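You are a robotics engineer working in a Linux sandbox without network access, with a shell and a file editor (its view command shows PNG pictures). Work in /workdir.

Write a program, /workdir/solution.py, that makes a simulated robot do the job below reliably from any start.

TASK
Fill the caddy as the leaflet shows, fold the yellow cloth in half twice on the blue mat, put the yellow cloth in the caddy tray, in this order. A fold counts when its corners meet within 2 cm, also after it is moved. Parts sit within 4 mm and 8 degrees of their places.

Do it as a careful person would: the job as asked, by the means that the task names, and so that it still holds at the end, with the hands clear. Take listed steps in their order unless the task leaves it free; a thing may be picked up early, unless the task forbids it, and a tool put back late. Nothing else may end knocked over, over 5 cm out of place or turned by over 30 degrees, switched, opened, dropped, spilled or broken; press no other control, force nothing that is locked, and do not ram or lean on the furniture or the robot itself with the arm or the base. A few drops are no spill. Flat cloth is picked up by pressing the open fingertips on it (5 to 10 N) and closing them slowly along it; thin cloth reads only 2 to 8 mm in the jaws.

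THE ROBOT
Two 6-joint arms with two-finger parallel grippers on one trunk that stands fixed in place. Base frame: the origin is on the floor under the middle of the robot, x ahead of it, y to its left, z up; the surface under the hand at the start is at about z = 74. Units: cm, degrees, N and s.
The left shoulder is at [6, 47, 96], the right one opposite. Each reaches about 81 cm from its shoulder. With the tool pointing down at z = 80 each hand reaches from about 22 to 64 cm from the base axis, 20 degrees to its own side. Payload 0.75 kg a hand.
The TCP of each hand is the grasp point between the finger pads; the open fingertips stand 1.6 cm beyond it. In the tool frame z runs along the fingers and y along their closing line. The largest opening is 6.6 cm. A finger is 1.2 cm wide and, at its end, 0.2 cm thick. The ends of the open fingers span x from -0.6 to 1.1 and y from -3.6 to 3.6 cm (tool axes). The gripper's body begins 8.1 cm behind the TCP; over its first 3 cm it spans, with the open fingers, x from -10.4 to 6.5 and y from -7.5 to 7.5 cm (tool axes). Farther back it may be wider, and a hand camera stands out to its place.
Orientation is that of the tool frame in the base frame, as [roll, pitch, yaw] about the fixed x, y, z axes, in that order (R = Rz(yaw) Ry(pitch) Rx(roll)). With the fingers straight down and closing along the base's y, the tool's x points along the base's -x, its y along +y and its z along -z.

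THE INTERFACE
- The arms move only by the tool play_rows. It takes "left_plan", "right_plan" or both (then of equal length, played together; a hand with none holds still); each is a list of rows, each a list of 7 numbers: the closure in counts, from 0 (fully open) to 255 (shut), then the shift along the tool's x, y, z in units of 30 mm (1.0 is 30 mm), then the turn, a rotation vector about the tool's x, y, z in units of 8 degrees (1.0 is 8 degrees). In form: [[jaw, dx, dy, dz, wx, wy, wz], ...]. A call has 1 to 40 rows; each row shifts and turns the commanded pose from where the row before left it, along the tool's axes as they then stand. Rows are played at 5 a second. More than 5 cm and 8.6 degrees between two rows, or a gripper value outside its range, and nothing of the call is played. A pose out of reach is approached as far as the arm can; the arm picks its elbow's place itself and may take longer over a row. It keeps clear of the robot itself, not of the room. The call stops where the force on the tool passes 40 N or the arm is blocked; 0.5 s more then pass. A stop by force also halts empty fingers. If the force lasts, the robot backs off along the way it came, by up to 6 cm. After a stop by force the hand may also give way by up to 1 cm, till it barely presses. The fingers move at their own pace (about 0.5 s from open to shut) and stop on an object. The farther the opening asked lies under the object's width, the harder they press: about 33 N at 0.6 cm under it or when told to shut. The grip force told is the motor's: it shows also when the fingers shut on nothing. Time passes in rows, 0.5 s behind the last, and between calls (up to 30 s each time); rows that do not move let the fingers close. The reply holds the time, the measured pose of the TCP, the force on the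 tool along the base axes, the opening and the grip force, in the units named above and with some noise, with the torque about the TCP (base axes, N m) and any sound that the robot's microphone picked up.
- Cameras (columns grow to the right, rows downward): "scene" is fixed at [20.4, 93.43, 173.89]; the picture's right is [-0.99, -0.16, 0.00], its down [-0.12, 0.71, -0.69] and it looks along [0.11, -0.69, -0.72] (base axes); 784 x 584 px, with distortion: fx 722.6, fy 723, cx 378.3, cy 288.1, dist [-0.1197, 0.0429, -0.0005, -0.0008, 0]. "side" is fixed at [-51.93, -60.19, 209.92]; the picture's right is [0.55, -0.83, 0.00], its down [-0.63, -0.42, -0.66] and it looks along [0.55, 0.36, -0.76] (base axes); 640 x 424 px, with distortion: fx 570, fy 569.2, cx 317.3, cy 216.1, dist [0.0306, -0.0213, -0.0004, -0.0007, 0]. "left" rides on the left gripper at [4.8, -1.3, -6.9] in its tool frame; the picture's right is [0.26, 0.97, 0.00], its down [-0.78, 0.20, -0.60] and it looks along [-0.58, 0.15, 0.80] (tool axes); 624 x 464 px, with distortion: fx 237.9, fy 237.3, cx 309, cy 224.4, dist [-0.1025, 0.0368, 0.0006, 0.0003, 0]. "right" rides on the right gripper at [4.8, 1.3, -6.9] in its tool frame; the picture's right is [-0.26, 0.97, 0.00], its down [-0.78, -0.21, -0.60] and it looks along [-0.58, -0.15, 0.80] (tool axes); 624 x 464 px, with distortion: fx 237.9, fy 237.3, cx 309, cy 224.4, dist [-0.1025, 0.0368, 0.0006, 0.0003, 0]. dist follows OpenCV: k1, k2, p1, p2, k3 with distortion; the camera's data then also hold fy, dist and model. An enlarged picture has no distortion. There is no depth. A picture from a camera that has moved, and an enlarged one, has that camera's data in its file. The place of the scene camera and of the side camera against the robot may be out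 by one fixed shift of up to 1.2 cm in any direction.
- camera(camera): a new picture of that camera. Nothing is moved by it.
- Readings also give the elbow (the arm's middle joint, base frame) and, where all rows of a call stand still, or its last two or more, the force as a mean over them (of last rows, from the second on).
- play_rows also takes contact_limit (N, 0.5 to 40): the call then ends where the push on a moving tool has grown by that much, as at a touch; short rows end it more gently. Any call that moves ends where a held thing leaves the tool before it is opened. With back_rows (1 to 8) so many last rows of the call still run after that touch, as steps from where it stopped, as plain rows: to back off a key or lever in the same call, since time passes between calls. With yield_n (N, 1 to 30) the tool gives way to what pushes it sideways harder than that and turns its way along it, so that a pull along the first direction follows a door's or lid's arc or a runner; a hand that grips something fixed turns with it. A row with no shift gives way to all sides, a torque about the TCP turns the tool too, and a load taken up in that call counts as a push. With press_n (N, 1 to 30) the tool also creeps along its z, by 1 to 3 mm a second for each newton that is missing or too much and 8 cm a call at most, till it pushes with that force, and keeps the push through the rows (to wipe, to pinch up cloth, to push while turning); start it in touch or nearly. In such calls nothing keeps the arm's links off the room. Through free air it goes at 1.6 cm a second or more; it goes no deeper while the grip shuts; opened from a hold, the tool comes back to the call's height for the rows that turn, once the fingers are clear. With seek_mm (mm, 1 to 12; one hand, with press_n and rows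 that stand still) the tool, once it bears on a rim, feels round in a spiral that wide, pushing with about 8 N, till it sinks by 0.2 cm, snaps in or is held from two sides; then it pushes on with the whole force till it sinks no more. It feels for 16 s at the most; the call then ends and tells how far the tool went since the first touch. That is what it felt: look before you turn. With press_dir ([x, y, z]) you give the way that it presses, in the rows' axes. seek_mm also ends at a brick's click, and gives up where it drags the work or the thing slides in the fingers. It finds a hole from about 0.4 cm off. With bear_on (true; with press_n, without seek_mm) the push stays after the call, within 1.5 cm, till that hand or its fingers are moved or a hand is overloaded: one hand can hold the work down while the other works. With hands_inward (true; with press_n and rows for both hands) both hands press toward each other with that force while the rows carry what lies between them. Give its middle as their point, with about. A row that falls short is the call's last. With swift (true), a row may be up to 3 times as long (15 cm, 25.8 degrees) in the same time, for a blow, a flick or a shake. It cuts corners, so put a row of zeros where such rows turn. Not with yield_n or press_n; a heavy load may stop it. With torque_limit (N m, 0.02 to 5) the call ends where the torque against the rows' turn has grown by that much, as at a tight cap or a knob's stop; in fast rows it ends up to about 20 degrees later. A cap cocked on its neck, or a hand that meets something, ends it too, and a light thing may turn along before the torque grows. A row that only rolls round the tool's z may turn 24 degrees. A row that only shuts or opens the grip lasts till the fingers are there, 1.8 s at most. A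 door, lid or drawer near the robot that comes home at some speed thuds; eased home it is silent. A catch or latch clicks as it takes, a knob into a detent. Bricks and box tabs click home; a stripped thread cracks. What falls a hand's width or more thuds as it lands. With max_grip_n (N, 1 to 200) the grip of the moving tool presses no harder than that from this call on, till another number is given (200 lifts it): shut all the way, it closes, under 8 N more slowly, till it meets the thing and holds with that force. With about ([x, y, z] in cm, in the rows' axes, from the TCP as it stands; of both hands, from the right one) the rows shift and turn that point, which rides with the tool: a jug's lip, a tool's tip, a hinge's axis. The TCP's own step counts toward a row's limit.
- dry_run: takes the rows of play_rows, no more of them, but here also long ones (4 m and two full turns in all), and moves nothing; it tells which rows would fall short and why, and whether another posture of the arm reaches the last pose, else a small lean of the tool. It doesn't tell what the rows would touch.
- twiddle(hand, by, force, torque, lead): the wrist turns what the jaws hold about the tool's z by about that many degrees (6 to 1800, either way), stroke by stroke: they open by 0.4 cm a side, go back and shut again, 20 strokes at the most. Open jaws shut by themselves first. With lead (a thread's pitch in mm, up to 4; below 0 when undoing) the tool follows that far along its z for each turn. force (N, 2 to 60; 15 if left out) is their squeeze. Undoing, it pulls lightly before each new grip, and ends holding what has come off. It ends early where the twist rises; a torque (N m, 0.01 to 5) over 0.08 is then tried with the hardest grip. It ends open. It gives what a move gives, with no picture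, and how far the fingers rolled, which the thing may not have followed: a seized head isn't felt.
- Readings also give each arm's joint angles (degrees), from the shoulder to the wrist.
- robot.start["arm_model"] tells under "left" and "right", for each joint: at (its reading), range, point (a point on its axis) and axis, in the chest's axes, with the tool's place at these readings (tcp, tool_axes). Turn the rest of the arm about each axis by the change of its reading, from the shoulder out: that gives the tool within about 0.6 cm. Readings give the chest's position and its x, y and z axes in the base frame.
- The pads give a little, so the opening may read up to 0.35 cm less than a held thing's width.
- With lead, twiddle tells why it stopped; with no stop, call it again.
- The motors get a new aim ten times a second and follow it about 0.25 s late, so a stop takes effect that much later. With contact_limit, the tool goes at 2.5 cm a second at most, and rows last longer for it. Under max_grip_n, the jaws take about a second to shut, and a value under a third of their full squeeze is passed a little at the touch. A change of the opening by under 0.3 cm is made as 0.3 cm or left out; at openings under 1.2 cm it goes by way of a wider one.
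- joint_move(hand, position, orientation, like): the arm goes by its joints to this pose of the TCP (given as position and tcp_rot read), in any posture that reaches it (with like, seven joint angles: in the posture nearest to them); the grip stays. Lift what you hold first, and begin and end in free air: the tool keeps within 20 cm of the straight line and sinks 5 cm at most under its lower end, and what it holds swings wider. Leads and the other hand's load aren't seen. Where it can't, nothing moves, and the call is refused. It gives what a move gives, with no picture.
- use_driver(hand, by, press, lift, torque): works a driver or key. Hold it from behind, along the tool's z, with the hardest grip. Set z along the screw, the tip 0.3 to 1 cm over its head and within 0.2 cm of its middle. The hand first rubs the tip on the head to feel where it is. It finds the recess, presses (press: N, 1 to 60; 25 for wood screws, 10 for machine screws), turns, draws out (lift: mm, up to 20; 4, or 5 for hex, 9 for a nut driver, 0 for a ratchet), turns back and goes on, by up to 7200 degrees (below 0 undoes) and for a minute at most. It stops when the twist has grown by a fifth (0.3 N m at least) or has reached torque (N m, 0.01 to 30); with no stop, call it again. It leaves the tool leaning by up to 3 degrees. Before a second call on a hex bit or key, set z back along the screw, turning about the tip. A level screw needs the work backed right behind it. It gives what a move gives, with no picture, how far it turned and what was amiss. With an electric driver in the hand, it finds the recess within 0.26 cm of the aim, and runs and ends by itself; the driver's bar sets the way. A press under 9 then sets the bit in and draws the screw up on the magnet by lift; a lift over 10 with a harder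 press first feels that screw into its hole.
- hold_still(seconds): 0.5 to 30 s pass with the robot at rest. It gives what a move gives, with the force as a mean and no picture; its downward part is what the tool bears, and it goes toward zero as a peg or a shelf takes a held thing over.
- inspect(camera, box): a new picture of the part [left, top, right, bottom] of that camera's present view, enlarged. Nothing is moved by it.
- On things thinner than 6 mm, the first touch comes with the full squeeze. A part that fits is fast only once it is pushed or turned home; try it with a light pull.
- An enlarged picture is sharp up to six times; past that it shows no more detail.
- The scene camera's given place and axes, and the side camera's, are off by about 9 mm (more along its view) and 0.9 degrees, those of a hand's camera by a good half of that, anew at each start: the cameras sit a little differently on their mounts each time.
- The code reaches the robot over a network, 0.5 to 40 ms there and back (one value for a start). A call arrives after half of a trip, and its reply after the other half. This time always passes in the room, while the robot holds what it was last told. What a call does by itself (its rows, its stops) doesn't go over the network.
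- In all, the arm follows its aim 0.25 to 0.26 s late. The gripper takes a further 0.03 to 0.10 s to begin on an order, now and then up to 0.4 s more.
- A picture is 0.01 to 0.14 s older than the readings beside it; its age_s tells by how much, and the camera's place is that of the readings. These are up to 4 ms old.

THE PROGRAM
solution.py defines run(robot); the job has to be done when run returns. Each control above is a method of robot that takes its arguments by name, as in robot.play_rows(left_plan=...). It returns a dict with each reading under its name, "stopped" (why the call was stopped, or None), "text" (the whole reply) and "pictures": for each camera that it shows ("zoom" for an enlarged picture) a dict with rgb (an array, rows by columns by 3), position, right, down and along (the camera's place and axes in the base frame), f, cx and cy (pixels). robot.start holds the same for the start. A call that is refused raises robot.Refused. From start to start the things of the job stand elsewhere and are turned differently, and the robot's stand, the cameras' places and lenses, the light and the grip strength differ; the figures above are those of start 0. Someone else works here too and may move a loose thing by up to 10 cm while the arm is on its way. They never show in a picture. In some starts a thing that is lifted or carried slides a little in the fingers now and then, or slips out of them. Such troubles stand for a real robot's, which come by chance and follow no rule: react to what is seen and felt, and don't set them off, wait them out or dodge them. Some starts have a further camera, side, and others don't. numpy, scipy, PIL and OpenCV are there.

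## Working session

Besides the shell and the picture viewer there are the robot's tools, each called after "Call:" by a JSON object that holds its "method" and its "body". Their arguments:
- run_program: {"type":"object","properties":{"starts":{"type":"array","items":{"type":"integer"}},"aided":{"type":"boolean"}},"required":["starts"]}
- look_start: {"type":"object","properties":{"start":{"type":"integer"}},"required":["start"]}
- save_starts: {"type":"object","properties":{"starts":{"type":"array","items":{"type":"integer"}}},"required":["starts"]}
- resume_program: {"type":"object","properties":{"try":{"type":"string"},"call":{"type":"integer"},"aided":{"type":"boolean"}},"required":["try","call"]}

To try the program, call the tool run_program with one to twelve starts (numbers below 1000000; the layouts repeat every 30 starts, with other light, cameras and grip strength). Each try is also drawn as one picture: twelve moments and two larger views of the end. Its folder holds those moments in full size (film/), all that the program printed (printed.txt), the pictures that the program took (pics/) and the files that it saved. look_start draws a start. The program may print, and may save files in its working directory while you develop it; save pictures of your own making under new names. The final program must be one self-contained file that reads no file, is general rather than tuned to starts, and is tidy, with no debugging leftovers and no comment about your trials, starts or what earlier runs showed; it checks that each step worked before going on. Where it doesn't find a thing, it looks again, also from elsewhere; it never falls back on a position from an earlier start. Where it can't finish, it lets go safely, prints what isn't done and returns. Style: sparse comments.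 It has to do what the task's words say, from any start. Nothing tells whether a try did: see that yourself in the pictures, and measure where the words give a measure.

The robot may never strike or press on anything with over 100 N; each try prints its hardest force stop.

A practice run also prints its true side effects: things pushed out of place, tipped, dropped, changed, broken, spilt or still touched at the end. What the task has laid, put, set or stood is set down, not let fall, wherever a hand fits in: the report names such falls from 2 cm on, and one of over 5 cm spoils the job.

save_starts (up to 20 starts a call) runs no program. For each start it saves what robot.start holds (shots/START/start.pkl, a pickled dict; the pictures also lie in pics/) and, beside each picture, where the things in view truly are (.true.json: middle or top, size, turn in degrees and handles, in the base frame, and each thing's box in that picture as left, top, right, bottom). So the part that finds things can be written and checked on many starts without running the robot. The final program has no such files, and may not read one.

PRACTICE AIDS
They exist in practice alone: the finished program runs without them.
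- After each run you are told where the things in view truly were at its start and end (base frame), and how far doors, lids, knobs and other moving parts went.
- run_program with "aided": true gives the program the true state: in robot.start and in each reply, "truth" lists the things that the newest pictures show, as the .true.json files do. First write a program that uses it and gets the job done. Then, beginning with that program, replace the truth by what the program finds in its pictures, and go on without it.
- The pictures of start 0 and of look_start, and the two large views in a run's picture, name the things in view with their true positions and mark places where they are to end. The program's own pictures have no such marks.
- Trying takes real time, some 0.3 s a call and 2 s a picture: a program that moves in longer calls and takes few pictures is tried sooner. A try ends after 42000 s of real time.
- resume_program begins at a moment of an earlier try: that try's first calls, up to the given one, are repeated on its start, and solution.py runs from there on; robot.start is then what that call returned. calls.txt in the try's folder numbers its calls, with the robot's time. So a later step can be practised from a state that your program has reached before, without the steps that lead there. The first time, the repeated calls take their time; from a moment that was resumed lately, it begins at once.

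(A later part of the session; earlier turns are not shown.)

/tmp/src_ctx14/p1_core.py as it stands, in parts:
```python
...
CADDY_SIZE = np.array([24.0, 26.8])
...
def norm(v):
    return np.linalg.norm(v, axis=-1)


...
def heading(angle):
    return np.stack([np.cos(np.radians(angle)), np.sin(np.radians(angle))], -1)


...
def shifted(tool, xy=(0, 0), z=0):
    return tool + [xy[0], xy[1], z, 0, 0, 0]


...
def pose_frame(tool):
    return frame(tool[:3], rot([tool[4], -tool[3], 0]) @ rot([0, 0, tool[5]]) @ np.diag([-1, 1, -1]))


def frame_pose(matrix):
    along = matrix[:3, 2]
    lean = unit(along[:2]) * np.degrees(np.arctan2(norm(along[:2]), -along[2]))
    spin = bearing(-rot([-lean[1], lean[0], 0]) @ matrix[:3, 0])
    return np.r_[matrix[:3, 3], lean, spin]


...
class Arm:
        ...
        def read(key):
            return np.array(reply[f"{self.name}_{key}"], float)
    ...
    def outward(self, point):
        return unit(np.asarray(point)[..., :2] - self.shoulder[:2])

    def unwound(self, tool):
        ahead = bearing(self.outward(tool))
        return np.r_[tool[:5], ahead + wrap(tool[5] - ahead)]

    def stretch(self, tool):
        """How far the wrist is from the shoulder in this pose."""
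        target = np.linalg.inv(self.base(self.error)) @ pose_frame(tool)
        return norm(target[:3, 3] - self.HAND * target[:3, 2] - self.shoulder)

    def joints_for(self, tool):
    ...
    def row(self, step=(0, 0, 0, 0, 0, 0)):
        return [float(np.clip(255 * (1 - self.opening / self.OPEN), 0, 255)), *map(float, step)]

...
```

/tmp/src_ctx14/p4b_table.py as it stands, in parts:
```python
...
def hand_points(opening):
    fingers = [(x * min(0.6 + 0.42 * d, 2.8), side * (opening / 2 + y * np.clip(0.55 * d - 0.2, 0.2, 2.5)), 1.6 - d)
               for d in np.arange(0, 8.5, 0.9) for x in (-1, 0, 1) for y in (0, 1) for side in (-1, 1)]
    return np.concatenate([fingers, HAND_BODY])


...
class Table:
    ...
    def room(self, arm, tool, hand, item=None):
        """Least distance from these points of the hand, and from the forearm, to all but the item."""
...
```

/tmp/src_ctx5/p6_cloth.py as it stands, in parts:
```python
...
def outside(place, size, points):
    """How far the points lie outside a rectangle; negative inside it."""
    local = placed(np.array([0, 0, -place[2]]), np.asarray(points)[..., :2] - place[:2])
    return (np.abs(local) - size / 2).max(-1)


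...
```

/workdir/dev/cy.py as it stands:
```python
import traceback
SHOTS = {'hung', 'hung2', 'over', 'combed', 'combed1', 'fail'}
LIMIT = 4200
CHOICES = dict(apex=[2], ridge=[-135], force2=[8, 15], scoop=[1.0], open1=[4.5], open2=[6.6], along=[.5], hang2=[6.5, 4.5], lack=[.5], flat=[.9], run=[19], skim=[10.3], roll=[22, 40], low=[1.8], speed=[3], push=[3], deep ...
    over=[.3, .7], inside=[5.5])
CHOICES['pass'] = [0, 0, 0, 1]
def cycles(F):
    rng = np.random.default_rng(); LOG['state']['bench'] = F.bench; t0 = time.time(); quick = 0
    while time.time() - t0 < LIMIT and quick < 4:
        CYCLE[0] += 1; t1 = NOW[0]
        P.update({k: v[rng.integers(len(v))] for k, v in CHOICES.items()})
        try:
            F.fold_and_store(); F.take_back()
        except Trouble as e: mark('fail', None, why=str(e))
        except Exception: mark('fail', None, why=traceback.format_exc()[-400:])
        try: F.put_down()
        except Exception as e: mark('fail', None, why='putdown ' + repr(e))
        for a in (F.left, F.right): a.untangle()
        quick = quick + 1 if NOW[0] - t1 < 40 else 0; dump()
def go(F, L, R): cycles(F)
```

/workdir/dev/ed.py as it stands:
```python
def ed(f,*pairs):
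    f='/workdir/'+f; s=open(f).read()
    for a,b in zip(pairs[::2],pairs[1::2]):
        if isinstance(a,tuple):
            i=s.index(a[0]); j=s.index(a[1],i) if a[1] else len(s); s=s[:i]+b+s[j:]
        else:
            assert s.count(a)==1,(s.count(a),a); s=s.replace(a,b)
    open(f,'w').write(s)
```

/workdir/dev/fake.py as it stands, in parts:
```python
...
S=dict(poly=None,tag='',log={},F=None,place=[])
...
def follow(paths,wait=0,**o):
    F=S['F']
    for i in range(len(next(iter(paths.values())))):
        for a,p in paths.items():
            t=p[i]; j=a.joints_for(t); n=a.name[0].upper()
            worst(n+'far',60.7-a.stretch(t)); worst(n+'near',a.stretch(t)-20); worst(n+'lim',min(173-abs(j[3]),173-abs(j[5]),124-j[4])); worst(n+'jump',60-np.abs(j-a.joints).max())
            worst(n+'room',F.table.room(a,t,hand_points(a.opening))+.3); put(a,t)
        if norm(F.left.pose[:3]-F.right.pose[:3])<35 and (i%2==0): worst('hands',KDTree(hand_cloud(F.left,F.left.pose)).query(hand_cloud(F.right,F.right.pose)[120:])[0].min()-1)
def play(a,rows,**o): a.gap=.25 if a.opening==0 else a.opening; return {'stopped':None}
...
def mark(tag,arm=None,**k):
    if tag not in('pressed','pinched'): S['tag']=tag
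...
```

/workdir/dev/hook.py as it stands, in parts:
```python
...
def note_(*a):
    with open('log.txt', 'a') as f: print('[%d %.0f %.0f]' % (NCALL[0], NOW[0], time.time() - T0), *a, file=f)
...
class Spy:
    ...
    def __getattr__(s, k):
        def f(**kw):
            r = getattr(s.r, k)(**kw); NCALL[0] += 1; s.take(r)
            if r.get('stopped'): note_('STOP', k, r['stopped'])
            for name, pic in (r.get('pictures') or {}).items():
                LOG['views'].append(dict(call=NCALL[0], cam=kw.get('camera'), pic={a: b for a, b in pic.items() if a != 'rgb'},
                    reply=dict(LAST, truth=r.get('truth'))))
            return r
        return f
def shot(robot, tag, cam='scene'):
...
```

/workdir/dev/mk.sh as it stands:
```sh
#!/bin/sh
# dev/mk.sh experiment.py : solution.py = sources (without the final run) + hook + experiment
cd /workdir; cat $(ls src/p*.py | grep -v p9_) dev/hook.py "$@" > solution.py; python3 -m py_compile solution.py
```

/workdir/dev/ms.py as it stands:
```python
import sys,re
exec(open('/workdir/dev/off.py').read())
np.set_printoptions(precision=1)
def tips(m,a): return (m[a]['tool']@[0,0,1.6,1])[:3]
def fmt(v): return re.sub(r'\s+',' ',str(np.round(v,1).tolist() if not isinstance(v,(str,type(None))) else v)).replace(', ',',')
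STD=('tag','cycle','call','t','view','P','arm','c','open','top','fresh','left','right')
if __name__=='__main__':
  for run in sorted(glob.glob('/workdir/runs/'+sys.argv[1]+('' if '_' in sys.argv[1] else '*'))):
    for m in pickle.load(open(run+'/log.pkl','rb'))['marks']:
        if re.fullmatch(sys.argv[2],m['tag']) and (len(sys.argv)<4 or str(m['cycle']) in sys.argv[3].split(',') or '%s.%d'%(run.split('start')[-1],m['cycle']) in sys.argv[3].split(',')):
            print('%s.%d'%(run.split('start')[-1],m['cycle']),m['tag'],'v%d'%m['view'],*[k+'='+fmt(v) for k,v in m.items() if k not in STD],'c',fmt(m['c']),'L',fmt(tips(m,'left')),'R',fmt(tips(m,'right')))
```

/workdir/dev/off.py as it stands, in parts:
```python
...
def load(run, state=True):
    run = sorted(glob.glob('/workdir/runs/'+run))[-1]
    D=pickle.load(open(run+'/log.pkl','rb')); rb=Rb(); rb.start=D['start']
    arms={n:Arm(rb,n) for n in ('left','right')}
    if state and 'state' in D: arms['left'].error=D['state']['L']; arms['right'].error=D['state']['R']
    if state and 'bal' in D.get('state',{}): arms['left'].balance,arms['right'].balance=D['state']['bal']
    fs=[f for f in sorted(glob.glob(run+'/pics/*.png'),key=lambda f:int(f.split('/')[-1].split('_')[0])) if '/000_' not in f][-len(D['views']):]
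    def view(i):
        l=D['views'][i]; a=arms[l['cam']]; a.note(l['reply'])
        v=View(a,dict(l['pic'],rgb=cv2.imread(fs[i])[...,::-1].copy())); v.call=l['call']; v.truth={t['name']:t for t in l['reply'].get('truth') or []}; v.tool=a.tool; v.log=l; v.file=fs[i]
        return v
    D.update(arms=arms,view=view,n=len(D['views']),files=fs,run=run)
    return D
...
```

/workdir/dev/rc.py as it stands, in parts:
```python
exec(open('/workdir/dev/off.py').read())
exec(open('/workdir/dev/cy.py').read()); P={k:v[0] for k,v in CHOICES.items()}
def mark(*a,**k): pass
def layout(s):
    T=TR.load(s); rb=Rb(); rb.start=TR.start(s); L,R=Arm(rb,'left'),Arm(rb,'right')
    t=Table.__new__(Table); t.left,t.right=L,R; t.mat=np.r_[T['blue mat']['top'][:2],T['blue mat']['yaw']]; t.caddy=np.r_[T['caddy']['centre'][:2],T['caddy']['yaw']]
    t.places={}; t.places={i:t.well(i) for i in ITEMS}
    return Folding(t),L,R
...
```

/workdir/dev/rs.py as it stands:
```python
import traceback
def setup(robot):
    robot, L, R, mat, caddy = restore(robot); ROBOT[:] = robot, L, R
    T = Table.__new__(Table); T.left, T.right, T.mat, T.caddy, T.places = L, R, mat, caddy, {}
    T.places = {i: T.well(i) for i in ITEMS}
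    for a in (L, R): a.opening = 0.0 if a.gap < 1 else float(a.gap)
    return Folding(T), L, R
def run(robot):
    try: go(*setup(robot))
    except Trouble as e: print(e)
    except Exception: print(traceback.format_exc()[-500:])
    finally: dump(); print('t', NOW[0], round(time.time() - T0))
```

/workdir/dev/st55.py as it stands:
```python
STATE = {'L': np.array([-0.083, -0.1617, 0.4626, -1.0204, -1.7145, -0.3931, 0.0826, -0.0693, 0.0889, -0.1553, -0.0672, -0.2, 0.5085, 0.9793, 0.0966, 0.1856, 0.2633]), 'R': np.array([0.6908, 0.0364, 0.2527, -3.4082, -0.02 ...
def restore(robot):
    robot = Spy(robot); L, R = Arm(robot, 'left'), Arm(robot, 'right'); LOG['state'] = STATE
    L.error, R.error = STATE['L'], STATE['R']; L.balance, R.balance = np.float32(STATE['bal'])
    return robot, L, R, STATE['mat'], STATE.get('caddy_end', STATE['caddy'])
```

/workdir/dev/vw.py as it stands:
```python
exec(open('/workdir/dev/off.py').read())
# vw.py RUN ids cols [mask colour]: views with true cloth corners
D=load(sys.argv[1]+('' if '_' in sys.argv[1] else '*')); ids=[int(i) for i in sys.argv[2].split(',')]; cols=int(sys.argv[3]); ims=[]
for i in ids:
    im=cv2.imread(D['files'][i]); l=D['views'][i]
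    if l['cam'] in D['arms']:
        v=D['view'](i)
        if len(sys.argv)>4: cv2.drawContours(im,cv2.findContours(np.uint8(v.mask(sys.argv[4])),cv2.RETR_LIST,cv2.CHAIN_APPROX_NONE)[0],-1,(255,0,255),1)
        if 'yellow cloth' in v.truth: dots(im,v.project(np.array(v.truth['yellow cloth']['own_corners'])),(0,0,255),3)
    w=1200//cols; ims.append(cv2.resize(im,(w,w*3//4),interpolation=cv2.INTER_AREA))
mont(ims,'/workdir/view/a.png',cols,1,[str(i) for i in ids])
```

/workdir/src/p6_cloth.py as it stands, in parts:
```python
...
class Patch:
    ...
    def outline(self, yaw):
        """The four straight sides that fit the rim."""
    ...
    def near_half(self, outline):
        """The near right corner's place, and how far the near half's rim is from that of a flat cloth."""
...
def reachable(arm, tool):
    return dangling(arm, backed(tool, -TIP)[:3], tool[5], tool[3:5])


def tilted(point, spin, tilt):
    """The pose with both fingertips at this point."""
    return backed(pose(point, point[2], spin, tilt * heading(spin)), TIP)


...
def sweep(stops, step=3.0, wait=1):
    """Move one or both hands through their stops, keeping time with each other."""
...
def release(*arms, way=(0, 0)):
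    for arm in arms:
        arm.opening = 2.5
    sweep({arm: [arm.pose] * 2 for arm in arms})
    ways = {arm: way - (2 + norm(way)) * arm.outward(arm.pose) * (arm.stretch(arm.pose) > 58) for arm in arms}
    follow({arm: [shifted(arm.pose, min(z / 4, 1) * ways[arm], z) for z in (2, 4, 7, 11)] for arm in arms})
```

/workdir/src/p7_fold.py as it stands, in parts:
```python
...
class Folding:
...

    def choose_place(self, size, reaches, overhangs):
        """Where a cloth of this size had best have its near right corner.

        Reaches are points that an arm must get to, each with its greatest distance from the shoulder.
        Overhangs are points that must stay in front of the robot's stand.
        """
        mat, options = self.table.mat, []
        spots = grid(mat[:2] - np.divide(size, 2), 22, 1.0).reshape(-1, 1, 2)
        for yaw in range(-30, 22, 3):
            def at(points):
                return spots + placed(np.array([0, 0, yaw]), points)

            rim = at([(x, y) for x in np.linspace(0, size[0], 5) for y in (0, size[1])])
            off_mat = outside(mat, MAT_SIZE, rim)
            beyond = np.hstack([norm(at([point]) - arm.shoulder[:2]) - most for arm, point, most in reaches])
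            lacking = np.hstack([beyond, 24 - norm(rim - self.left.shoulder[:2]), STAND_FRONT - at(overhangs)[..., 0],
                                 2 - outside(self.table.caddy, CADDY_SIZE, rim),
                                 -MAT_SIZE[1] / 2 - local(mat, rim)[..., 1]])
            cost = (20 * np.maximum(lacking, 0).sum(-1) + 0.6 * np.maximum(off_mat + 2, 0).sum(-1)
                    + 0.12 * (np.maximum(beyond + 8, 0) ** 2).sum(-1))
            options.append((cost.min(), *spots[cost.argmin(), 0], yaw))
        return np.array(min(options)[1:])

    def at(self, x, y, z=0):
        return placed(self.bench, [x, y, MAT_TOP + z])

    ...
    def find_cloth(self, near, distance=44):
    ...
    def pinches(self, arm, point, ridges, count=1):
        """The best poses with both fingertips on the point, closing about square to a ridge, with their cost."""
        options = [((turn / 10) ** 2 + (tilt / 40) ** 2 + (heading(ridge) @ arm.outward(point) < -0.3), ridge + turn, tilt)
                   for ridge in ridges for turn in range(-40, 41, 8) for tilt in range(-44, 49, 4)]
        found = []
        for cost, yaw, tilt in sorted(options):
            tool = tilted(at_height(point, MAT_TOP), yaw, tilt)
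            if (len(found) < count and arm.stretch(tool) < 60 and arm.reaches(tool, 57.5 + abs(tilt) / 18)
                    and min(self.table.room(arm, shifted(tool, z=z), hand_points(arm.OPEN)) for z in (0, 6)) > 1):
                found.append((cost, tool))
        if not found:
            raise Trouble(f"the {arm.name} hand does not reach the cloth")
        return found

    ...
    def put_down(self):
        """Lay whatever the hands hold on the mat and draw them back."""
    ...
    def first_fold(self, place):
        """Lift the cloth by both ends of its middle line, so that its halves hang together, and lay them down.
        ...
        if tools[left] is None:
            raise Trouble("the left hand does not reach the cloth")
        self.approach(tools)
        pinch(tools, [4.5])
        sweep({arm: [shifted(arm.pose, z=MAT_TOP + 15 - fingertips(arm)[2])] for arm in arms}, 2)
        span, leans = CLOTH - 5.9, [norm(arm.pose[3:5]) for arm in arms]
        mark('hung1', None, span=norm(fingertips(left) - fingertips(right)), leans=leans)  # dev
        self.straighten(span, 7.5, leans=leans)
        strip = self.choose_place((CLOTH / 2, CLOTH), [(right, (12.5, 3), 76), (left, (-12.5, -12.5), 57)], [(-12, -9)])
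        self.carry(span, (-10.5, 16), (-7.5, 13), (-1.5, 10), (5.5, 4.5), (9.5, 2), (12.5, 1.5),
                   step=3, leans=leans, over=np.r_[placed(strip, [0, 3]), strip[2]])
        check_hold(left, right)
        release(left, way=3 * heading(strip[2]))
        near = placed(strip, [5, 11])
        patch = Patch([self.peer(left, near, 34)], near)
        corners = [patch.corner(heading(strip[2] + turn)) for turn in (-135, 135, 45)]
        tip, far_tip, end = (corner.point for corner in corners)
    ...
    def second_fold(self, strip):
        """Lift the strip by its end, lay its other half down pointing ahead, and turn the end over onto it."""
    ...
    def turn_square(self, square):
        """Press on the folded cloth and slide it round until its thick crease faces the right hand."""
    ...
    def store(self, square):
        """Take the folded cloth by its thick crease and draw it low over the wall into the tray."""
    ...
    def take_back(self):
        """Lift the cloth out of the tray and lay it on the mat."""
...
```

```bash
cd /workdir && grep -n "def within_reach" -A14 src/*.py | cut -d- -f3- ; grep -n "def park" -A10 src/*.py| cut -d- -f3-; cat > /tmp/d.py <<'E'
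import sys; sys.argv=['x']
exec(open('/workdir/dev/fake.py').read().split("\nif __name__")[0])
S.update(log={},place=[],tag='flip',err=np.zeros(3)); F,L,R=layout(8); S['F']=F
print(F.table.caddy,F.table.mat,F.bench)
p=F.at(.7,.7)
for yaw in range(60,140,10):
    print(yaw,*['%d:%.0f/%.0f'%(t,R.stretch(tilted(p,yaw,t)),F.table.room(R,tilted(p,yaw,t),hand_points(6.6))) for t in (20,28,36,44,48)])
E
python3 /tmp/d.py
```

```text
src/p3_survey.py:224:def within_reach(arm, tool):
    """The pose, drawn toward the shoulder or pushed from it as far as the arm needs."""
    options = (shifted(tool, way * size * arm.outward(tool)) for size in range(60) for way in (-1, 1))
    return next((option for option in options if arm.reaches(option, 57)), tool)


def travel(arm, tool):
    """Go there over the top of everything on the table."""
    arm.untangle()
    if arm.move(raised(arm.pose, CLEAR), raised(tool, CLEAR), tool, wait=1):
        raise Trouble(f"the {arm.name} arm was stopped on its way")


def park(arm):
    rest = pose((30, 48 * arm.side), 106, 0)
src/p3_survey.py:237:def park(arm):
    rest = pose((30, 48 * arm.side), 106, 0)
    if norm(arm.pose[:3] - rest[:3]) > 4:
        travel(arm, rest)


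def survey_table(robot, left, right):
    survey = Survey((left, right))
    views = [View(arm, robot.start["pictures"][arm.name]) for arm in (left, right)]
    park(right)
    for y in (22, 42, 2):
[  45.3    1.1 -100. ] [  46.5   36.4 -100. ] [28.75 16.65 -3.  ]
60 20:61/1 28:59/1 36:56/0 44:54/-0 48:53/-1
70 20:61/1 28:58/1 36:56/0 44:54/0 48:53/0
80 20:61/0 28:59/0 36:56/-0 44:54/-0 48:53/-0
90 20:62/0 28:59/-0 36:57/-0 44:55/-0 48:54/-0
100 20:62/0 28:60/0 36:58/-0 44:56/-0 48:56/-0
110 20:63/1 28:61/0 36:59/0 44:58/-0 48:58/-0
120 20:64/1 28:63/1 36:61/0 44:60/-0 48:60/-0
130 20:65/1 28:64/1 36:63/1 44:63/0 48:62/-0
```

```bash
cd /workdir && cat > /tmp/e.py <<'E'
import sys; sys.path.insert(0,'/workdir/dev')
from ed import ed
ed('src/p7_fold.py',
"def choose_place(self, size, reaches, overhangs):","def choose_place(self, size, reaches, overhangs, least_yaw=-15):",
"for yaw in range(-30, 22, 3):","for yaw in range(least_yaw, 22, 3):",
"2 - outside(self.table.caddy, CADDY_SIZE, rim),","2 - outside(caddy, CADDY_SIZE, rim), 4 - outside(caddy, CADDY_SIZE, spots),",
"mat, options = self.table.mat, []","mat, caddy, options = self.table.mat, self.table.caddy, []",
"(left, (-12.5, -12.5), 57)], [(-12, -9)])","(left, (-12.5, -12.5), 57)], [(-12, -9)], -24)",
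"hand_points(arm.OPEN)) for z in (0, 6)) > 1)","hand_points(5)) for z in (0, 6)) > 0.6)")
ed('src/p6_cloth.py',
"""    ways = {arm: way - (2 + norm(way)) * arm.outward(arm.pose) * (arm.stretch(arm.pose) > 58) for arm in arms}
    follow({arm: [shifted(arm.pose, min(z / 4, 1) * ways[arm], z) for z in (2, 4, 7, 11)] for arm in arms})""",
"""    follow({arm: [reachable(arm, shifted(arm.pose, np.multiply(way, min(z / 4, 1)), z)) for z in (2, 4, 7, 11)]
            for arm in arms})""")
ed('dev/cy.py',("SHOTS =","def cycles"),"""SHOTS = {'hung', 'hung1', 'hung2', 'combed', 'fail', 'short'}
LIMIT = 4200
CHOICES = dict(apex=[2], ridge=[-135], scoop=[1.0], flat=[.9], deep=[1.4], angle=[45], end=[26], even=[2.5], blunt=[4], square=[4], slide=[3])
""")
E
python3 /tmp/e.py; cat > dev/cc.py <<'E'
exec(open('/workdir/dev/off.py').read())
# one line per cycle
def spread(c): return norm(c[:,None]-c).max()
for run in sorted(glob.glob('/workdir/runs/'+sys.argv[1]+('' if '_' in sys.argv[1] else '*'))):
    cy=None
    for m in pickle.load(open(run+'/log.pkl','rb'))['marks']:
        t,c=m['tag'],m['c']; s=''
        if t in('spread','turned'): s='%s%.0f/%.1f'%(t[0].upper(),100*m['open'],m['amiss'])
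        if t=='passed': s='pass%.1f'%m['gap'][0]
        if t=='shut': s='shut%.1f'%m['gap']
        if t=='laid': s='b%.1f'%m['blunt']
        if t=='strip': d=np.sort(norm(c[:,None]-c),1)[:,1]; s='STRIP %.1f %.1f(%.1f)'%(d[c[:,1].argmin()],d[c[:,1].argmax()],np.abs(np.subtract(m['sizes'],14.75)).max())
        if t=='square': s='SQ %.1f(%.1f)'%(spread(c),np.abs(m['sides']-14.75).max())
        if t=='stored': s='STORED'
        if t=='fail': s='<%s>'%m['why'][-28:].strip()
        if s:
            if cy!=m['cycle']: cy=m['cycle']; print('\n%s.%d'%(run.split('start')[-1],cy),end='')
            print('',s,end='')
E
python3 dev/fake.py 0 4 6 8 10 11 16 20 22 28
```

```text
0 31,5,-12/-2 32,6,-21/-2 34,2,3/-2 41,13,-20 strip:hands-0 
4 27,17,-3/3 30,16,0/1 27,17,-3/1 32,25,-5 shut:Lroom-0 taken:Rfar-2 
6 29,13,0/4 29,12,0/-1 27,10,0/-0 32,20,-5 
8 28,16,-3/3 !flip the right hand does not reach the cloth
10 29,14,-3/1 30,17,-9/-1 28,16,-9/1 37,23,-20 shut:Lroom-0 
11 36,8,-9/0 36,10,-12/-0 36,8,-3/-0 46,16,-20 
16 33,2,-6/-2 33,6,-21/-3 34,2,3/-2 43,14,-20 strip:hands-0 
20 30,-9,3/-2 32,-2,-24/1 29,3,-3/-2 40,7,-20 strip:hands-0 
22 30,7,-12/-2 31,8,-15/-3 30,6,-9/-2 40,16,-20 taken:Rlim-2 
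28 37,12,-12/1 38,15,-18/-0 37,11,-9/1 46,19,-20 taken:Rfar-1 
```

```bash
cd /workdir && sed -i 's/4 - outside(caddy, CADDY_SIZE, spots)/5.5 - outside(caddy, CADDY_SIZE, spots)/; s/for z in (0, 6)) > 0.6)/for z in (0, 6)) > 0.3)/' src/p7_fold.py && python3 dev/fake.py 4 6 8 10 11 16 21 28; cat > /tmp/x.py <<'E'
def go(F, L, R):
    P.update({k: v[0] for k, v in CHOICES.items()}); CYCLE[0] = 1
    patch = F.find_cloth(F.at(11, 14)[:2]); place, amiss = patch.near_half(patch.outline(F.yaw)); print(place, amiss)
    try:
        F.store(F.turn_square(F.second_fold(F.first_fold(place))))
        F.take_back(); F.put_down()
    except Trouble as e: mark('fail', None, why=str(e)); print(e)
E
dev/mk.sh dev/st55.py dev/rs.py dev/cy.py /tmp/x.py; ls runs | tail -3
```

```text
4 27,17,-3/3 29,17,-3/1 !strip the left hand does not reach the strip's corners
6 29,13,0/4 29,12,0/-1 27,10,0/-0 32,20,-5 
8 28,16,-3/3 !flip the right hand does not reach the cloth
10 29,14,-3/1 30,17,-9/-1 28,16,-9/1 37,23,-20 shut:Lroom-0 
11 36,8,-9/0 36,10,-12/-0 36,8,-3/-0 46,16,-20 
16 33,2,-6/-2 33,6,-21/-3 34,2,3/-2 43,14,-20 strip:hands-0 
21 28,13,-3/0 30,13,-3/-1 28,12,0/-2 34,22,-20 
28 37,12,-12/1 38,15,-18/-0 37,11,-9/1 46,19,-20 taken:Rfar-1 
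082_start55
083_start55
084_start55
```

Call:
{"method": "resume_program", "body": {"try": "068_start55", "call": 326, "aided": true}}

```text
start 55: the program ran to its end; ended at 586 s after 49 calls; force stops 0; side effects: screen cloth is still touched; picture: runs/085_start55/film.png
truly, at the start (base frame, cm): air duster middle [30.6, -3.7, 79.9], turned -101.0 degrees; putty pot middle [28.4, -20.5, 76.8], turned 137.0 degrees; screen spray middle [32.1, -10.4, 79.3], turned 51.0 degrees; swab tube middle [29.6, 2.0, 78.0], turned 95.0 degrees; keyboard brush middle [26.2, -9.1, 77.8], turned -59.0 degrees; yellow cloth middle [55.0, 25.1, 76.1], its own corners [[43.8, 27.1, 75.4], [48.0, 23.1, 74.3], [58.9, 15.5, 74.3], [61.8, 37.7, 74.4]], 30% lying open; blue mat top [50.3, 23.5, 74.2], turned -98.0 degrees; caddy tray top [47.4, -11.4, 74.4], turned -98.0 degrees; caddy middle [50.3, -11.8, 75.5], turned -98.0 degrees
truly, at the end (base frame, cm): air duster middle [61.0, -6.7, 80.3], turned -157.0 degrees; putty pot middle [60.1, -11.9, 77.2], turned 99.0 degrees; screen spray middle [59.3, -16.6, 79.7], turned 106.0 degrees; swab tube middle [58.4, -20.9, 78.4], turned 101.0 degrees; keyboard brush middle [57.7, -24.6, 78.2], turned -49.0 degrees; yellow cloth middle [40.5, 15.0, 74.9], its own corners [[47.7, 20.1, 74.8], [48.8, 18.7, 76.6], [49.1, 19.1, 76.8], [48.2, 20.5, 75.2]], 25% lying open; blue mat top [50.3, 23.5, 74.2], turned -98.0 degrees; caddy tray top [46.3, -12.6, 74.4], turned -101.0 degrees; caddy middle [49.3, -13.2, 75.5], turned -101.0 degrees; fan carton middle [49.6, 57.4, 75.2], turned -91.0 degrees; paste carton middle [61.5, 56.2, 75.1], turned -14.0 degrees
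truly, parts that move: white spares box right side turns from 90 (shut) to 0 (open) degrees: 0 at the start, 0 to 0 on the way, 0 at the end; white spares box right front ear turns from 90 (shut) to 0 (open) degrees: -0 at the start, -0 to -0 on the way, -0 at the end; white spares box right back ear turns from 90 (shut) to 0 (open) degrees: 0 at the start, 0 to 0 on the way, 0 at the end; white spares box right lid wing turns from 90 (shut) to 0 (open) degrees: 0 at the start, 0 to 0 on the way, 0 at the end
[31.56  7.39 -9.65] 0.6627784260411692
a move was stopped
t 585.9 195
```

```bash
cd /workdir && python3 dev/ms.py 085 'strip|shut|laid|down|square|short|fail' | sed 's/ L \[.*//'; grep STOP runs/085*/log.txt | cut -c1-150; cat > /tmp/d.py <<'E'
import sys; sys.argv=['x']
exec(open('/workdir/dev/fake.py').read().split("\nif __name__")[0])
S.update(log={},place=[],tag='flip',err=np.zeros(3)); F,L,R=layout(8); S['F']=F
print(F.table.caddy,F.table.mat,F.bench)
p=F.at(.7,.7)
for yaw in range(90,120,10):
    print(yaw,*['%d:%.0f/%.1f/%s'%(t,R.stretch(tilted(p,yaw,t)),F.table.room(R,tilted(p,yaw,t),hand_points(5)),R.joints_for(tilted(p,yaw,t))[3:].round()) for t in (28,36,44)])
    t=tilted(p,yaw,36); m=pose_frame(t); h=hand_points(5); r=[F.table.room(R,t,q[None]) for q in h]; print(h[np.argmin(r)],min(r))
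E
python3 /tmp/d.py
```

```text
55.1 strip v6 sizes=[14.7,14.6,15.0] blunt=[1.2,0.1,0.1] tip=[32.4,8.8] far=[39.6,38.0] c [[39.9,38.7,74.5],[32.7,9.9,74.5],[32.2,9.7,74.8],[39.1,38.5,74.8]]
55.1 shut v9 gap=2.6 c [[38.2,37.4,74.5],[33.8,10.0,77.2],[33.2,9.9,77.9],[37.4,37.1,74.8]]
55.1 laid v11 corner=[48.9,19.8] off=[1.6,-0.8] blunt=0.8 turn=-10.3 c [[47.4,19.9,75.4],[35.9,21.8,89.1],[36.2,22.4,89.5],[47.8,20.8,75.7]]
55.1 down v12 c [[47.7,20.0,74.9],[46.8,19.3,76.9],[47.2,19.9,77.1],[48.2,20.5,75.3]]
55.1 short v13 why=None off=[[1.9,2.1,-9.1,-0.1,-0.8,-0.4],[-1.8,-1.3,-8.6,0.7,-0.7,0.6]] c [[47.7,20.1,74.8],[48.8,18.7,76.6],[49.0,19.1,76.8],[48.2,20.5,75.2]]
55.1 fail v14 why=a move was stopped c [[47.7,20.1,74.8],[48.8,18.7,76.6],[49.1,19.1,76.8],[48.2,20.5,75.2]]
[  45.3    1.1 -100. ] [  46.5   36.4 -100. ] [28.75 16.65 -3.  ]
90 28:59/0.2/[ 14.  49. -30.] 36:57/0.1/[ 25.  34. -42.] 44:55/0.1/[ 47.  24. -63.]
[ 2.11 -4.28 -2.  ] 0.11019941175457859
100 28:60/0.1/[ 19.  57. -42.] 36:58/-0.2/[ 31.  43. -55.] 44:56/-0.1/[ 49.  35. -72.]
[ 2.11 -4.28 -2.  ] -0.15932483702678724
110 28:61/0.3/[ 22.  67. -51.] 36:59/0.0/[ 33.  54. -63.] 44:58/-0.1/[ 47.  46. -77.]
[ 2.11 -4.28 -2.  ] 0.04771199124926362
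```

```bash
cd /workdir && tail -5 runs/085*/calls.txt | cut -c1-300; cat > /tmp/d.py <<'E'
exec(open('/workdir/dev/rc.py').read().split("if __name__")[0])
F,L,R=layout(25)
lg=pickle.load(open('/workdir/runs/085_start55/log.pkl','rb'))
for v in lg['views'][-3:]: print(v['reply']['left_joint angles'],v['reply']['right_joint angles'],v['reply']['left_force'],v['reply']['right_force'])
m=lg['marks'][-1]
for a in (L,R):
    t=a.unwound(frame_pose(m[a.name]['tool'])); print(t,a.stretch(t),a.joints_for(t))
E
python3 /tmp/d.py; python3 dev/vw.py 085 11,12,13,14 2
```

```text
371 582.5 s camera
372 585.2 s play_rows
373 585.9 s play_rows
374 585.9 s camera
375 585.9 s camera
[20.6, 69.7, 0.0, 43.7, 36.9, 102.7, -42.6] [43.2, 61.2, 0.0, 58.1, 65.7, 50.8, 110.2] [-20.3, 5.5, 5.2] [-8.9, -9.2, 4.8]
[20.0, 70.3, 0.0, 41.8, 36.8, 104.3, -41.8] [42.9, 61.2, 0.0, 58.0, 64.9, 51.4, 110.7] [-19.7, 7.6, 6.0] [3.0, 5.2, -4.4]
[20.0, 70.3, 0.0, 41.8, 36.8, 104.3, -41.8] [42.9, 61.2, 0.0, 58.0, 64.9, 51.4, 110.7] [-19.7, 7.6, 6.0] [3.0, 5.2, -4.4]
[ 47.18  19.13  76.79 -43.89 -25.93 -57.92] 58.46723187198387 [-20.11  70.24  41.62 -38.06 102.85  41.07]
[  41.85    6.01   77.76  -13.57   48.61 -101.56] 55.56072804019929 [ 43.66  61.22  58.23  61.08  51.04 108.39]
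```

View /workdir/view/a.png

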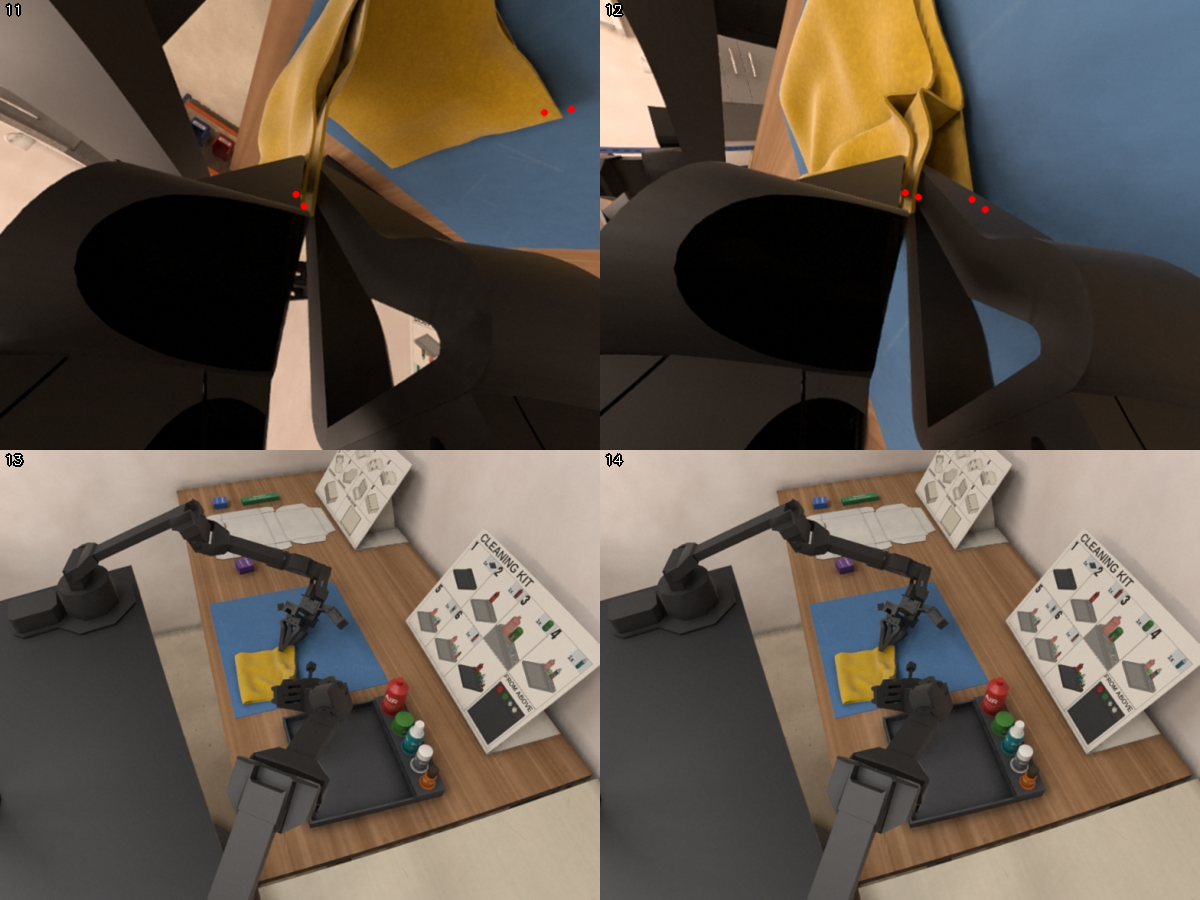

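```bash
cd /workdir && cat > /tmp/e.py <<'E'
import sys; sys.path.insert(0,'/workdir/dev')
from ed import ed
ed('dev/hook.py',"            if r.get('stopped'): note_('STOP', k, r['stopped'])\n",
"""            if r.get('stopped'): note_('STOP', k, r['stopped'])
            if k == 'play_rows':
                x = [l for l in r['text'].split('\\n') if not l.startswith(('left_', 'right_', 'time', 'chest'))]
                if any(w in ' '.join(x) for w in ('short', 'not ', 'reach', 'limit')): note_('TEXT', ' | '.join(x)[:400])
""")
E
python3 /tmp/e.py; dev/mk.sh dev/st55.py dev/rs.py dev/cy.py /tmp/x.py
```

```text
(no output)
```

Call:
{"method": "resume_program", "body": {"try": "068_start55", "call": 326, "aided": true}}

```text
start 55: the program ran to its end; ended at 673 s after 93 calls; force stops 0; side effects: none; picture: runs/086_start55/film.png
truly, at the start (base frame, cm): air duster middle [30.6, -3.7, 79.9], turned -101.0 degrees; putty pot middle [28.4, -20.5, 76.8], turned 137.0 degrees; screen spray middle [32.1, -10.4, 79.3], turned 51.0 degrees; swab tube middle [29.6, 2.0, 78.0], turned 95.0 degrees; keyboard brush middle [26.2, -9.1, 77.8], turned -59.0 degrees; yellow cloth middle [55.0, 25.1, 76.1], its own corners [[43.8, 27.1, 75.4], [48.0, 23.1, 74.3], [58.9, 15.5, 74.3], [61.8, 37.7, 74.4]], 30% lying open; blue mat top [50.3, 23.5, 74.2], turned -98.0 degrees; caddy tray top [47.4, -11.4, 74.4], turned -98.0 degrees; caddy middle [50.3, -11.8, 75.5], turned -98.0 degrees
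truly, at the end (base frame, cm): air duster middle [61.0, -6.7, 80.3], turned -157.0 degrees; putty pot middle [60.1, -11.9, 77.2], turned 99.0 degrees; screen spray middle [59.3, -16.6, 79.7], turned 106.0 degrees; swab tube middle [58.4, -20.9, 78.4], turned 101.0 degrees; keyboard brush middle [57.7, -24.6, 78.2], turned -49.0 degrees; yellow cloth middle [45.1, 6.7, 75.3], its own corners [[38.4, -0.9, 74.7], [29.7, 9.8, 74.3], [52.4, 23.2, 74.3], [38.5, -0.8, 74.7]], 42% lying open; blue mat top [50.3, 23.5, 74.2], turned -98.0 degrees; caddy tray top [46.3, -12.6, 74.4], turned -101.0 degrees; caddy middle [49.3, -13.2, 75.5], turned -101.0 degrees; fan carton middle [49.6, 57.4, 75.2], turned -91.0 degrees; white spares box right front ear middle [46.2, 66.7, 74.1], turned to -0.0 degrees (shut 90.0, open 0.0); white spares box right side middle [55.9, 65.3, 74.1], turned to 0.0 degrees (shut 90.0, open 0.0)
truly, parts that move: white spares box right side turns from 90 (shut) to 0 (open) degrees: 0 at the start, 0 to 0 on the way, 0 at the end; white spares box right front ear turns from 90 (shut) to 0 (open) degrees: -0 at the start, -0 to -0 on the way, -0 at the end; white spares box right back ear turns from 90 (shut) to 0 (open) degrees: 0 at the start, 0 to 0 on the way, 0 at the end; white spares box right lid wing turns from 90 (shut) to 0 (open) degrees: 0 at the start, 0 to 0 on the way, 0 at the end
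[31.57  7.38 -9.63] 0.6402523054136386
t 672.7 350
```

```bash
cd /workdir && python3 dev/ms.py 086 'laid|down|square|short|fail' | sed 's/ L \[.*//'; grep -E 'STOP|TEXT' runs/086*/log.txt | cut -c1-400
```

```text
55.1 laid v11 corner=[46.5,21.8] off=[-1.1,0.9] blunt=0.2 turn=0.2 c [[45.8,22.5,74.7],[36.3,21.9,89.4],[36.5,22.6,89.6],[46.5,22.6,74.8]]
55.1 down v12 c [[45.4,22.6,74.5],[45.0,21.0,76.9],[45.0,21.9,77.1],[46.1,22.7,74.6]]
55.1 square v13 sides=[14.5,14.7,15.1,14.6] lack=[0.1,0.1,0.2,0.5] yaw=-6.3 c [[45.5,22.6,74.4],[45.8,21.6,74.8],[46.2,22.3,74.6],[46.1,22.8,74.5]]
55.1 square v14 sides=[14.5,14.6,14.6,15.2] lack=[0.4,0.3,0.2,0.2] yaw=-20.6 c [[36.4,25.3,74.4],[37.2,25.3,74.8],[36.9,25.8,74.6],[36.4,25.9,74.5]]
55.1 square v18 sides=[14.0,14.8,15.3,15.0] lack=[0.3,0.7,0.1,0.5] yaw=-7.5 c [[39.6,-2.6,74.7],[39.1,-4.6,75.0],[39.0,-4.2,74.9],[39.5,-2.3,74.9]]
```

```bash
cd /workdir && python3 dev/ms.py 086 'scoop|taken|in|stored' | sed 's/ L \[.*R / R /'; python3 dev/vw.py 086 13,14,15,16,17,18 3
```

```text
55.1 scoop v15 tool=[38.5,10.7,76.7,36.4,28.8,-29.1] c [[36.8,26.1,74.4],[37.6,26.2,74.8],[37.3,26.7,74.6],[36.8,26.8,74.5]] R [39.5,11.5,75.7]
55.1 taken v16 c [[36.8,26.3,74.3],[36.4,25.0,74.9],[36.3,25.5,74.7],[36.8,26.9,74.5]] R [39.0,10.9,76.5]
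55.1 in v17 c [[39.6,-2.6,74.7],[39.1,-4.7,75.0],[39.0,-4.2,74.9],[39.5,-2.3,74.9]] R [45.1,-17.9,76.1]
55.1 stored v18 c [[39.6,-2.6,74.7],[39.1,-4.6,75.0],[39.0,-4.2,74.9],[39.5,-2.3,74.9]] R [45.1,-14.0,91.2]
```

View /workdir/view/a.png

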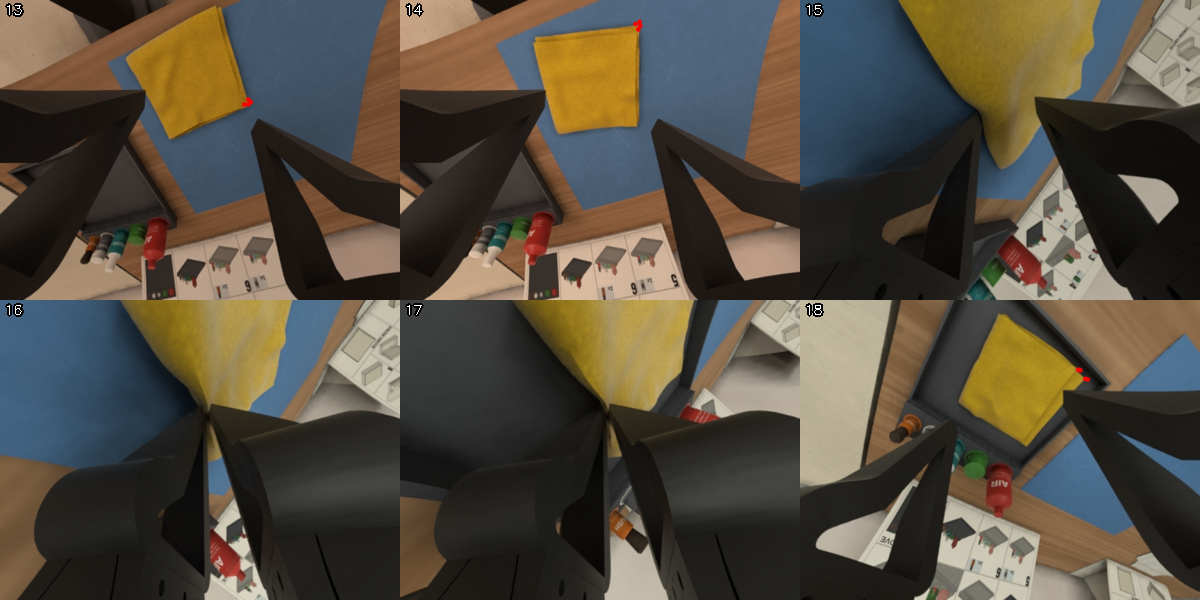

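```bash
cd /workdir; for r in 05 06 07; do python3 dev/ms.py $r 'square|taken|stored' 2>/dev/null | sed 's/ L \[.*//' | cut -c1-200; done | tail -30
```

```text
37.0 square v39 yaw=9.2 sides=[14.7,14.3,15.5,15.3] area=226.6 crease=[38.6,8.4] lean=[42,12] c [[28.4,22.8,75.3],[29.0,20.5,74.3],[27.5,20.7,74.6],[30.3,21.8,74.3]]
37.0 taken v43 c [[28.2,21.9,75.4],[28.7,20.2,74.3],[27.3,20.5,74.6],[29.2,21.4,74.3]]
37.0 stored v45 c [[43.0,-12.3,76.0],[42.0,-13.2,74.5],[41.9,-13.6,75.0],[43.5,-12.7,74.7]]
37.0 square v29 yaw=13.7 sides=[14.4,13.9,14.8,15.8] area=209.3 crease=[37.3,15.3] lean=[42,12] c [[25.9,27.5,75.5],[29.3,27.9,74.3],[26.4,26.5,74.5],[26.3,27.2,76.5]]
37.0 taken v33 c [[25.8,26.9,75.1],[29.0,27.7,74.3],[26.1,26.5,74.5],[26.0,26.6,76.1]]
37.0 stored v35 c [[43.0,-12.4,74.8],[44.0,-9.9,74.5],[43.0,-12.1,74.5],[43.2,-12.5,75.7]]
31.5 square v390 yaw=4.4 sides=[14.3,14.9,16.1,16.2] area=231.6 crease=[42.5,10.3] lean=[42,12] c [[36.7,26.1,74.8],[36.7,25.6,74.3],[33.4,23.0,74.7],[36.0,24.5,74.6]]
31.5 taken v394 c [[36.8,25.4,75.0],[36.8,25.1,74.3],[33.4,22.6,74.7],[36.2,23.7,74.8]]
31.5 stored v396 c [[49.2,-11.0,75.3],[49.1,-11.2,74.6],[46.1,-13.7,74.9],[48.9,-12.8,74.9]]
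46.1 square v141 yaw=0.0 sides=[14.5,14.9,15.9,18.1] area=242.3 crease=[43.5,9.4] lean=[42,12] c [[39.9,26.9,74.7],[38.6,20.2,74.3],[36.6,24.4,74.3],[38.0,24.0,74.8]]
50.5 square v359 yaw=8.4 sides=[14.3,15.0,16.8,16.7] area=241.1 crease=[37.2,5.8] lean=[42,12] c [[30.5,21.1,75.2],[30.8,20.7,74.3],[27.8,17.1,75.1],[28.7,19.3,74.7]]
50.5 taken v363 c [[30.3,20.1,75.2],[30.7,19.9,74.3],[27.5,16.4,75.0],[28.5,18.4,74.7]]
50.5 stored v365 c [[44.0,-23.6,75.4],[44.3,-23.7,74.5],[40.8,-26.5,75.2],[41.9,-25.2,74.9]]
55.1 square v113 yaw=-6.8 sides=[14.5,15.4,14.1,17.6] area=235.7 crease=[41.6,10.0] lean=[42,12] c [[37.5,28.8,74.3],[37.1,25.3,74.3],[35.5,24.4,74.3],[36.6,26.1,75.1]]
55.1 taken v117 c [[37.5,27.6,74.5],[37.0,24.6,74.3],[35.5,23.7,74.3],[36.5,25.2,75.1]]
55.1 stored v119 c [[42.0,-2.1,75.2],[41.4,-5.1,74.6],[40.2,-5.4,74.5],[40.6,-4.5,75.2]]
```

```bash
cd /workdir && grep -E "MARK (square|down)" runs/086*/log.txt | cut -c1-60; cat > /tmp/x.py <<'E'
def go(F, L, R):
    P.update({k: v[0] for k, v in CHOICES.items()}); CYCLE[0] = 1
    left, right, yaw = L, R, -13
    L.opening = R.opening = 1.5
    try:
        sweep({right: [reachable(right, shifted(right.pose, 1.5 * heading(yaw - 45), 1.5)),
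                       shifted(right.pose, -3 * right.outward(right.pose), 9)],
               left: [reachable(left, shifted(left.pose, out * heading(yaw + 45), z)) for out, z in ((3, 1), (3, 9))]}, 1.5)
    except Trouble as e: print(e)
    print(L.play([L.row()])['text'][:300])
E
dev/mk.sh dev/st55.py dev/rs.py dev/cy.py /tmp/x.py
```

```text
[45 587 199] MARK down 0.22 0.19 {}
[51 603 216] MARK square 6.59 1.50 {'sides': array([14.51, 1
[60 617 245] MARK square 6.59 1.50 {'sides': array([14.47, 1
[75 645 293] MARK square 6.59 6.59 {'sides': array([14.01, 1
```

Call:
{"method": "resume_program", "body": {"try": "085_start55", "call": 372, "aided": true}}

```text
start 55: the program ran to its end; ended at 587 s after 3 calls; force stops 0; side effects: screen cloth is still touched; picture: runs/087_start55/film.png
truly, at the start (base frame, cm): air duster middle [30.6, -3.7, 79.9], turned -101.0 degrees; putty pot middle [28.4, -20.5, 76.8], turned 137.0 degrees; screen spray middle [32.1, -10.4, 79.3], turned 51.0 degrees; swab tube middle [29.6, 2.0, 78.0], turned 95.0 degrees; keyboard brush middle [26.2, -9.1, 77.8], turned -59.0 degrees; yellow cloth middle [55.0, 25.1, 76.1], its own corners [[43.8, 27.1, 75.4], [48.0, 23.1, 74.3], [58.9, 15.5, 74.3], [61.8, 37.7, 74.4]], 30% lying open; blue mat top [50.3, 23.5, 74.2], turned -98.0 degrees; caddy tray top [47.4, -11.4, 74.4], turned -98.0 degrees; caddy middle [50.3, -11.8, 75.5], turned -98.0 degrees
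truly, at the end (base frame, cm): air duster middle [61.0, -6.7, 80.3], turned -157.0 degrees; putty pot middle [60.1, -11.9, 77.2], turned 99.0 degrees; screen spray middle [59.3, -16.6, 79.7], turned 106.0 degrees; swab tube middle [58.4, -20.9, 78.4], turned 101.0 degrees; keyboard brush middle [57.7, -24.6, 78.2], turned -49.0 degrees; yellow cloth middle [40.4, 15.1, 74.9], its own corners [[47.7, 20.1, 74.3], [48.3, 19.0, 76.3], [48.6, 19.4, 76.5], [48.3, 20.7, 74.4]], 25% lying open; blue mat top [50.3, 23.5, 74.2], turned -98.0 degrees; caddy tray top [46.3, -12.6, 74.4], turned -101.0 degrees; caddy middle [49.3, -13.2, 75.5], turned -101.0 degrees; fan carton middle [49.6, 57.4, 75.2], turned -91.0 degrees; paste carton middle [61.5, 56.2, 75.1], turned -14.0 degrees
truly, parts that move: white spares box right side turns from 90 (shut) to 0 (open) degrees: 0 at the start, 0 to 0 on the way, 0 at the end; white spares box right front ear turns from 90 (shut) to 0 (open) degrees: -0 at the start, -0 to -0 on the way, -0 at the end; white spares box right back ear turns from 90 (shut) to 0 (open) degrees: 0 at the start, 0 to 0 on the way, 0 at the end; white spares box right lid wing turns from 90 (shut) to 0 (open) degrees: 0 at the start, 0 to 0 on the way, 0 at the end
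a move was stopped
time: 586.9
left_position: [46.66, 19.8, 76.33]
left_tcp_rot: [-129.0, -2.3, 120.0]
left_force: [-12.3, 3.8, 3.6]
left_mean force: [-13.12, 4.5, 4.32]
left_torque: [-0.03, 0.03, 0.0]
left_finger_gap: 1.47
left_grasp_force: 0.1
left_joint angles: [20.1, 70.2, 0.0, 42.7, 36.6, 103.5, -42.1]
left_elbow
t 586.9 200
```

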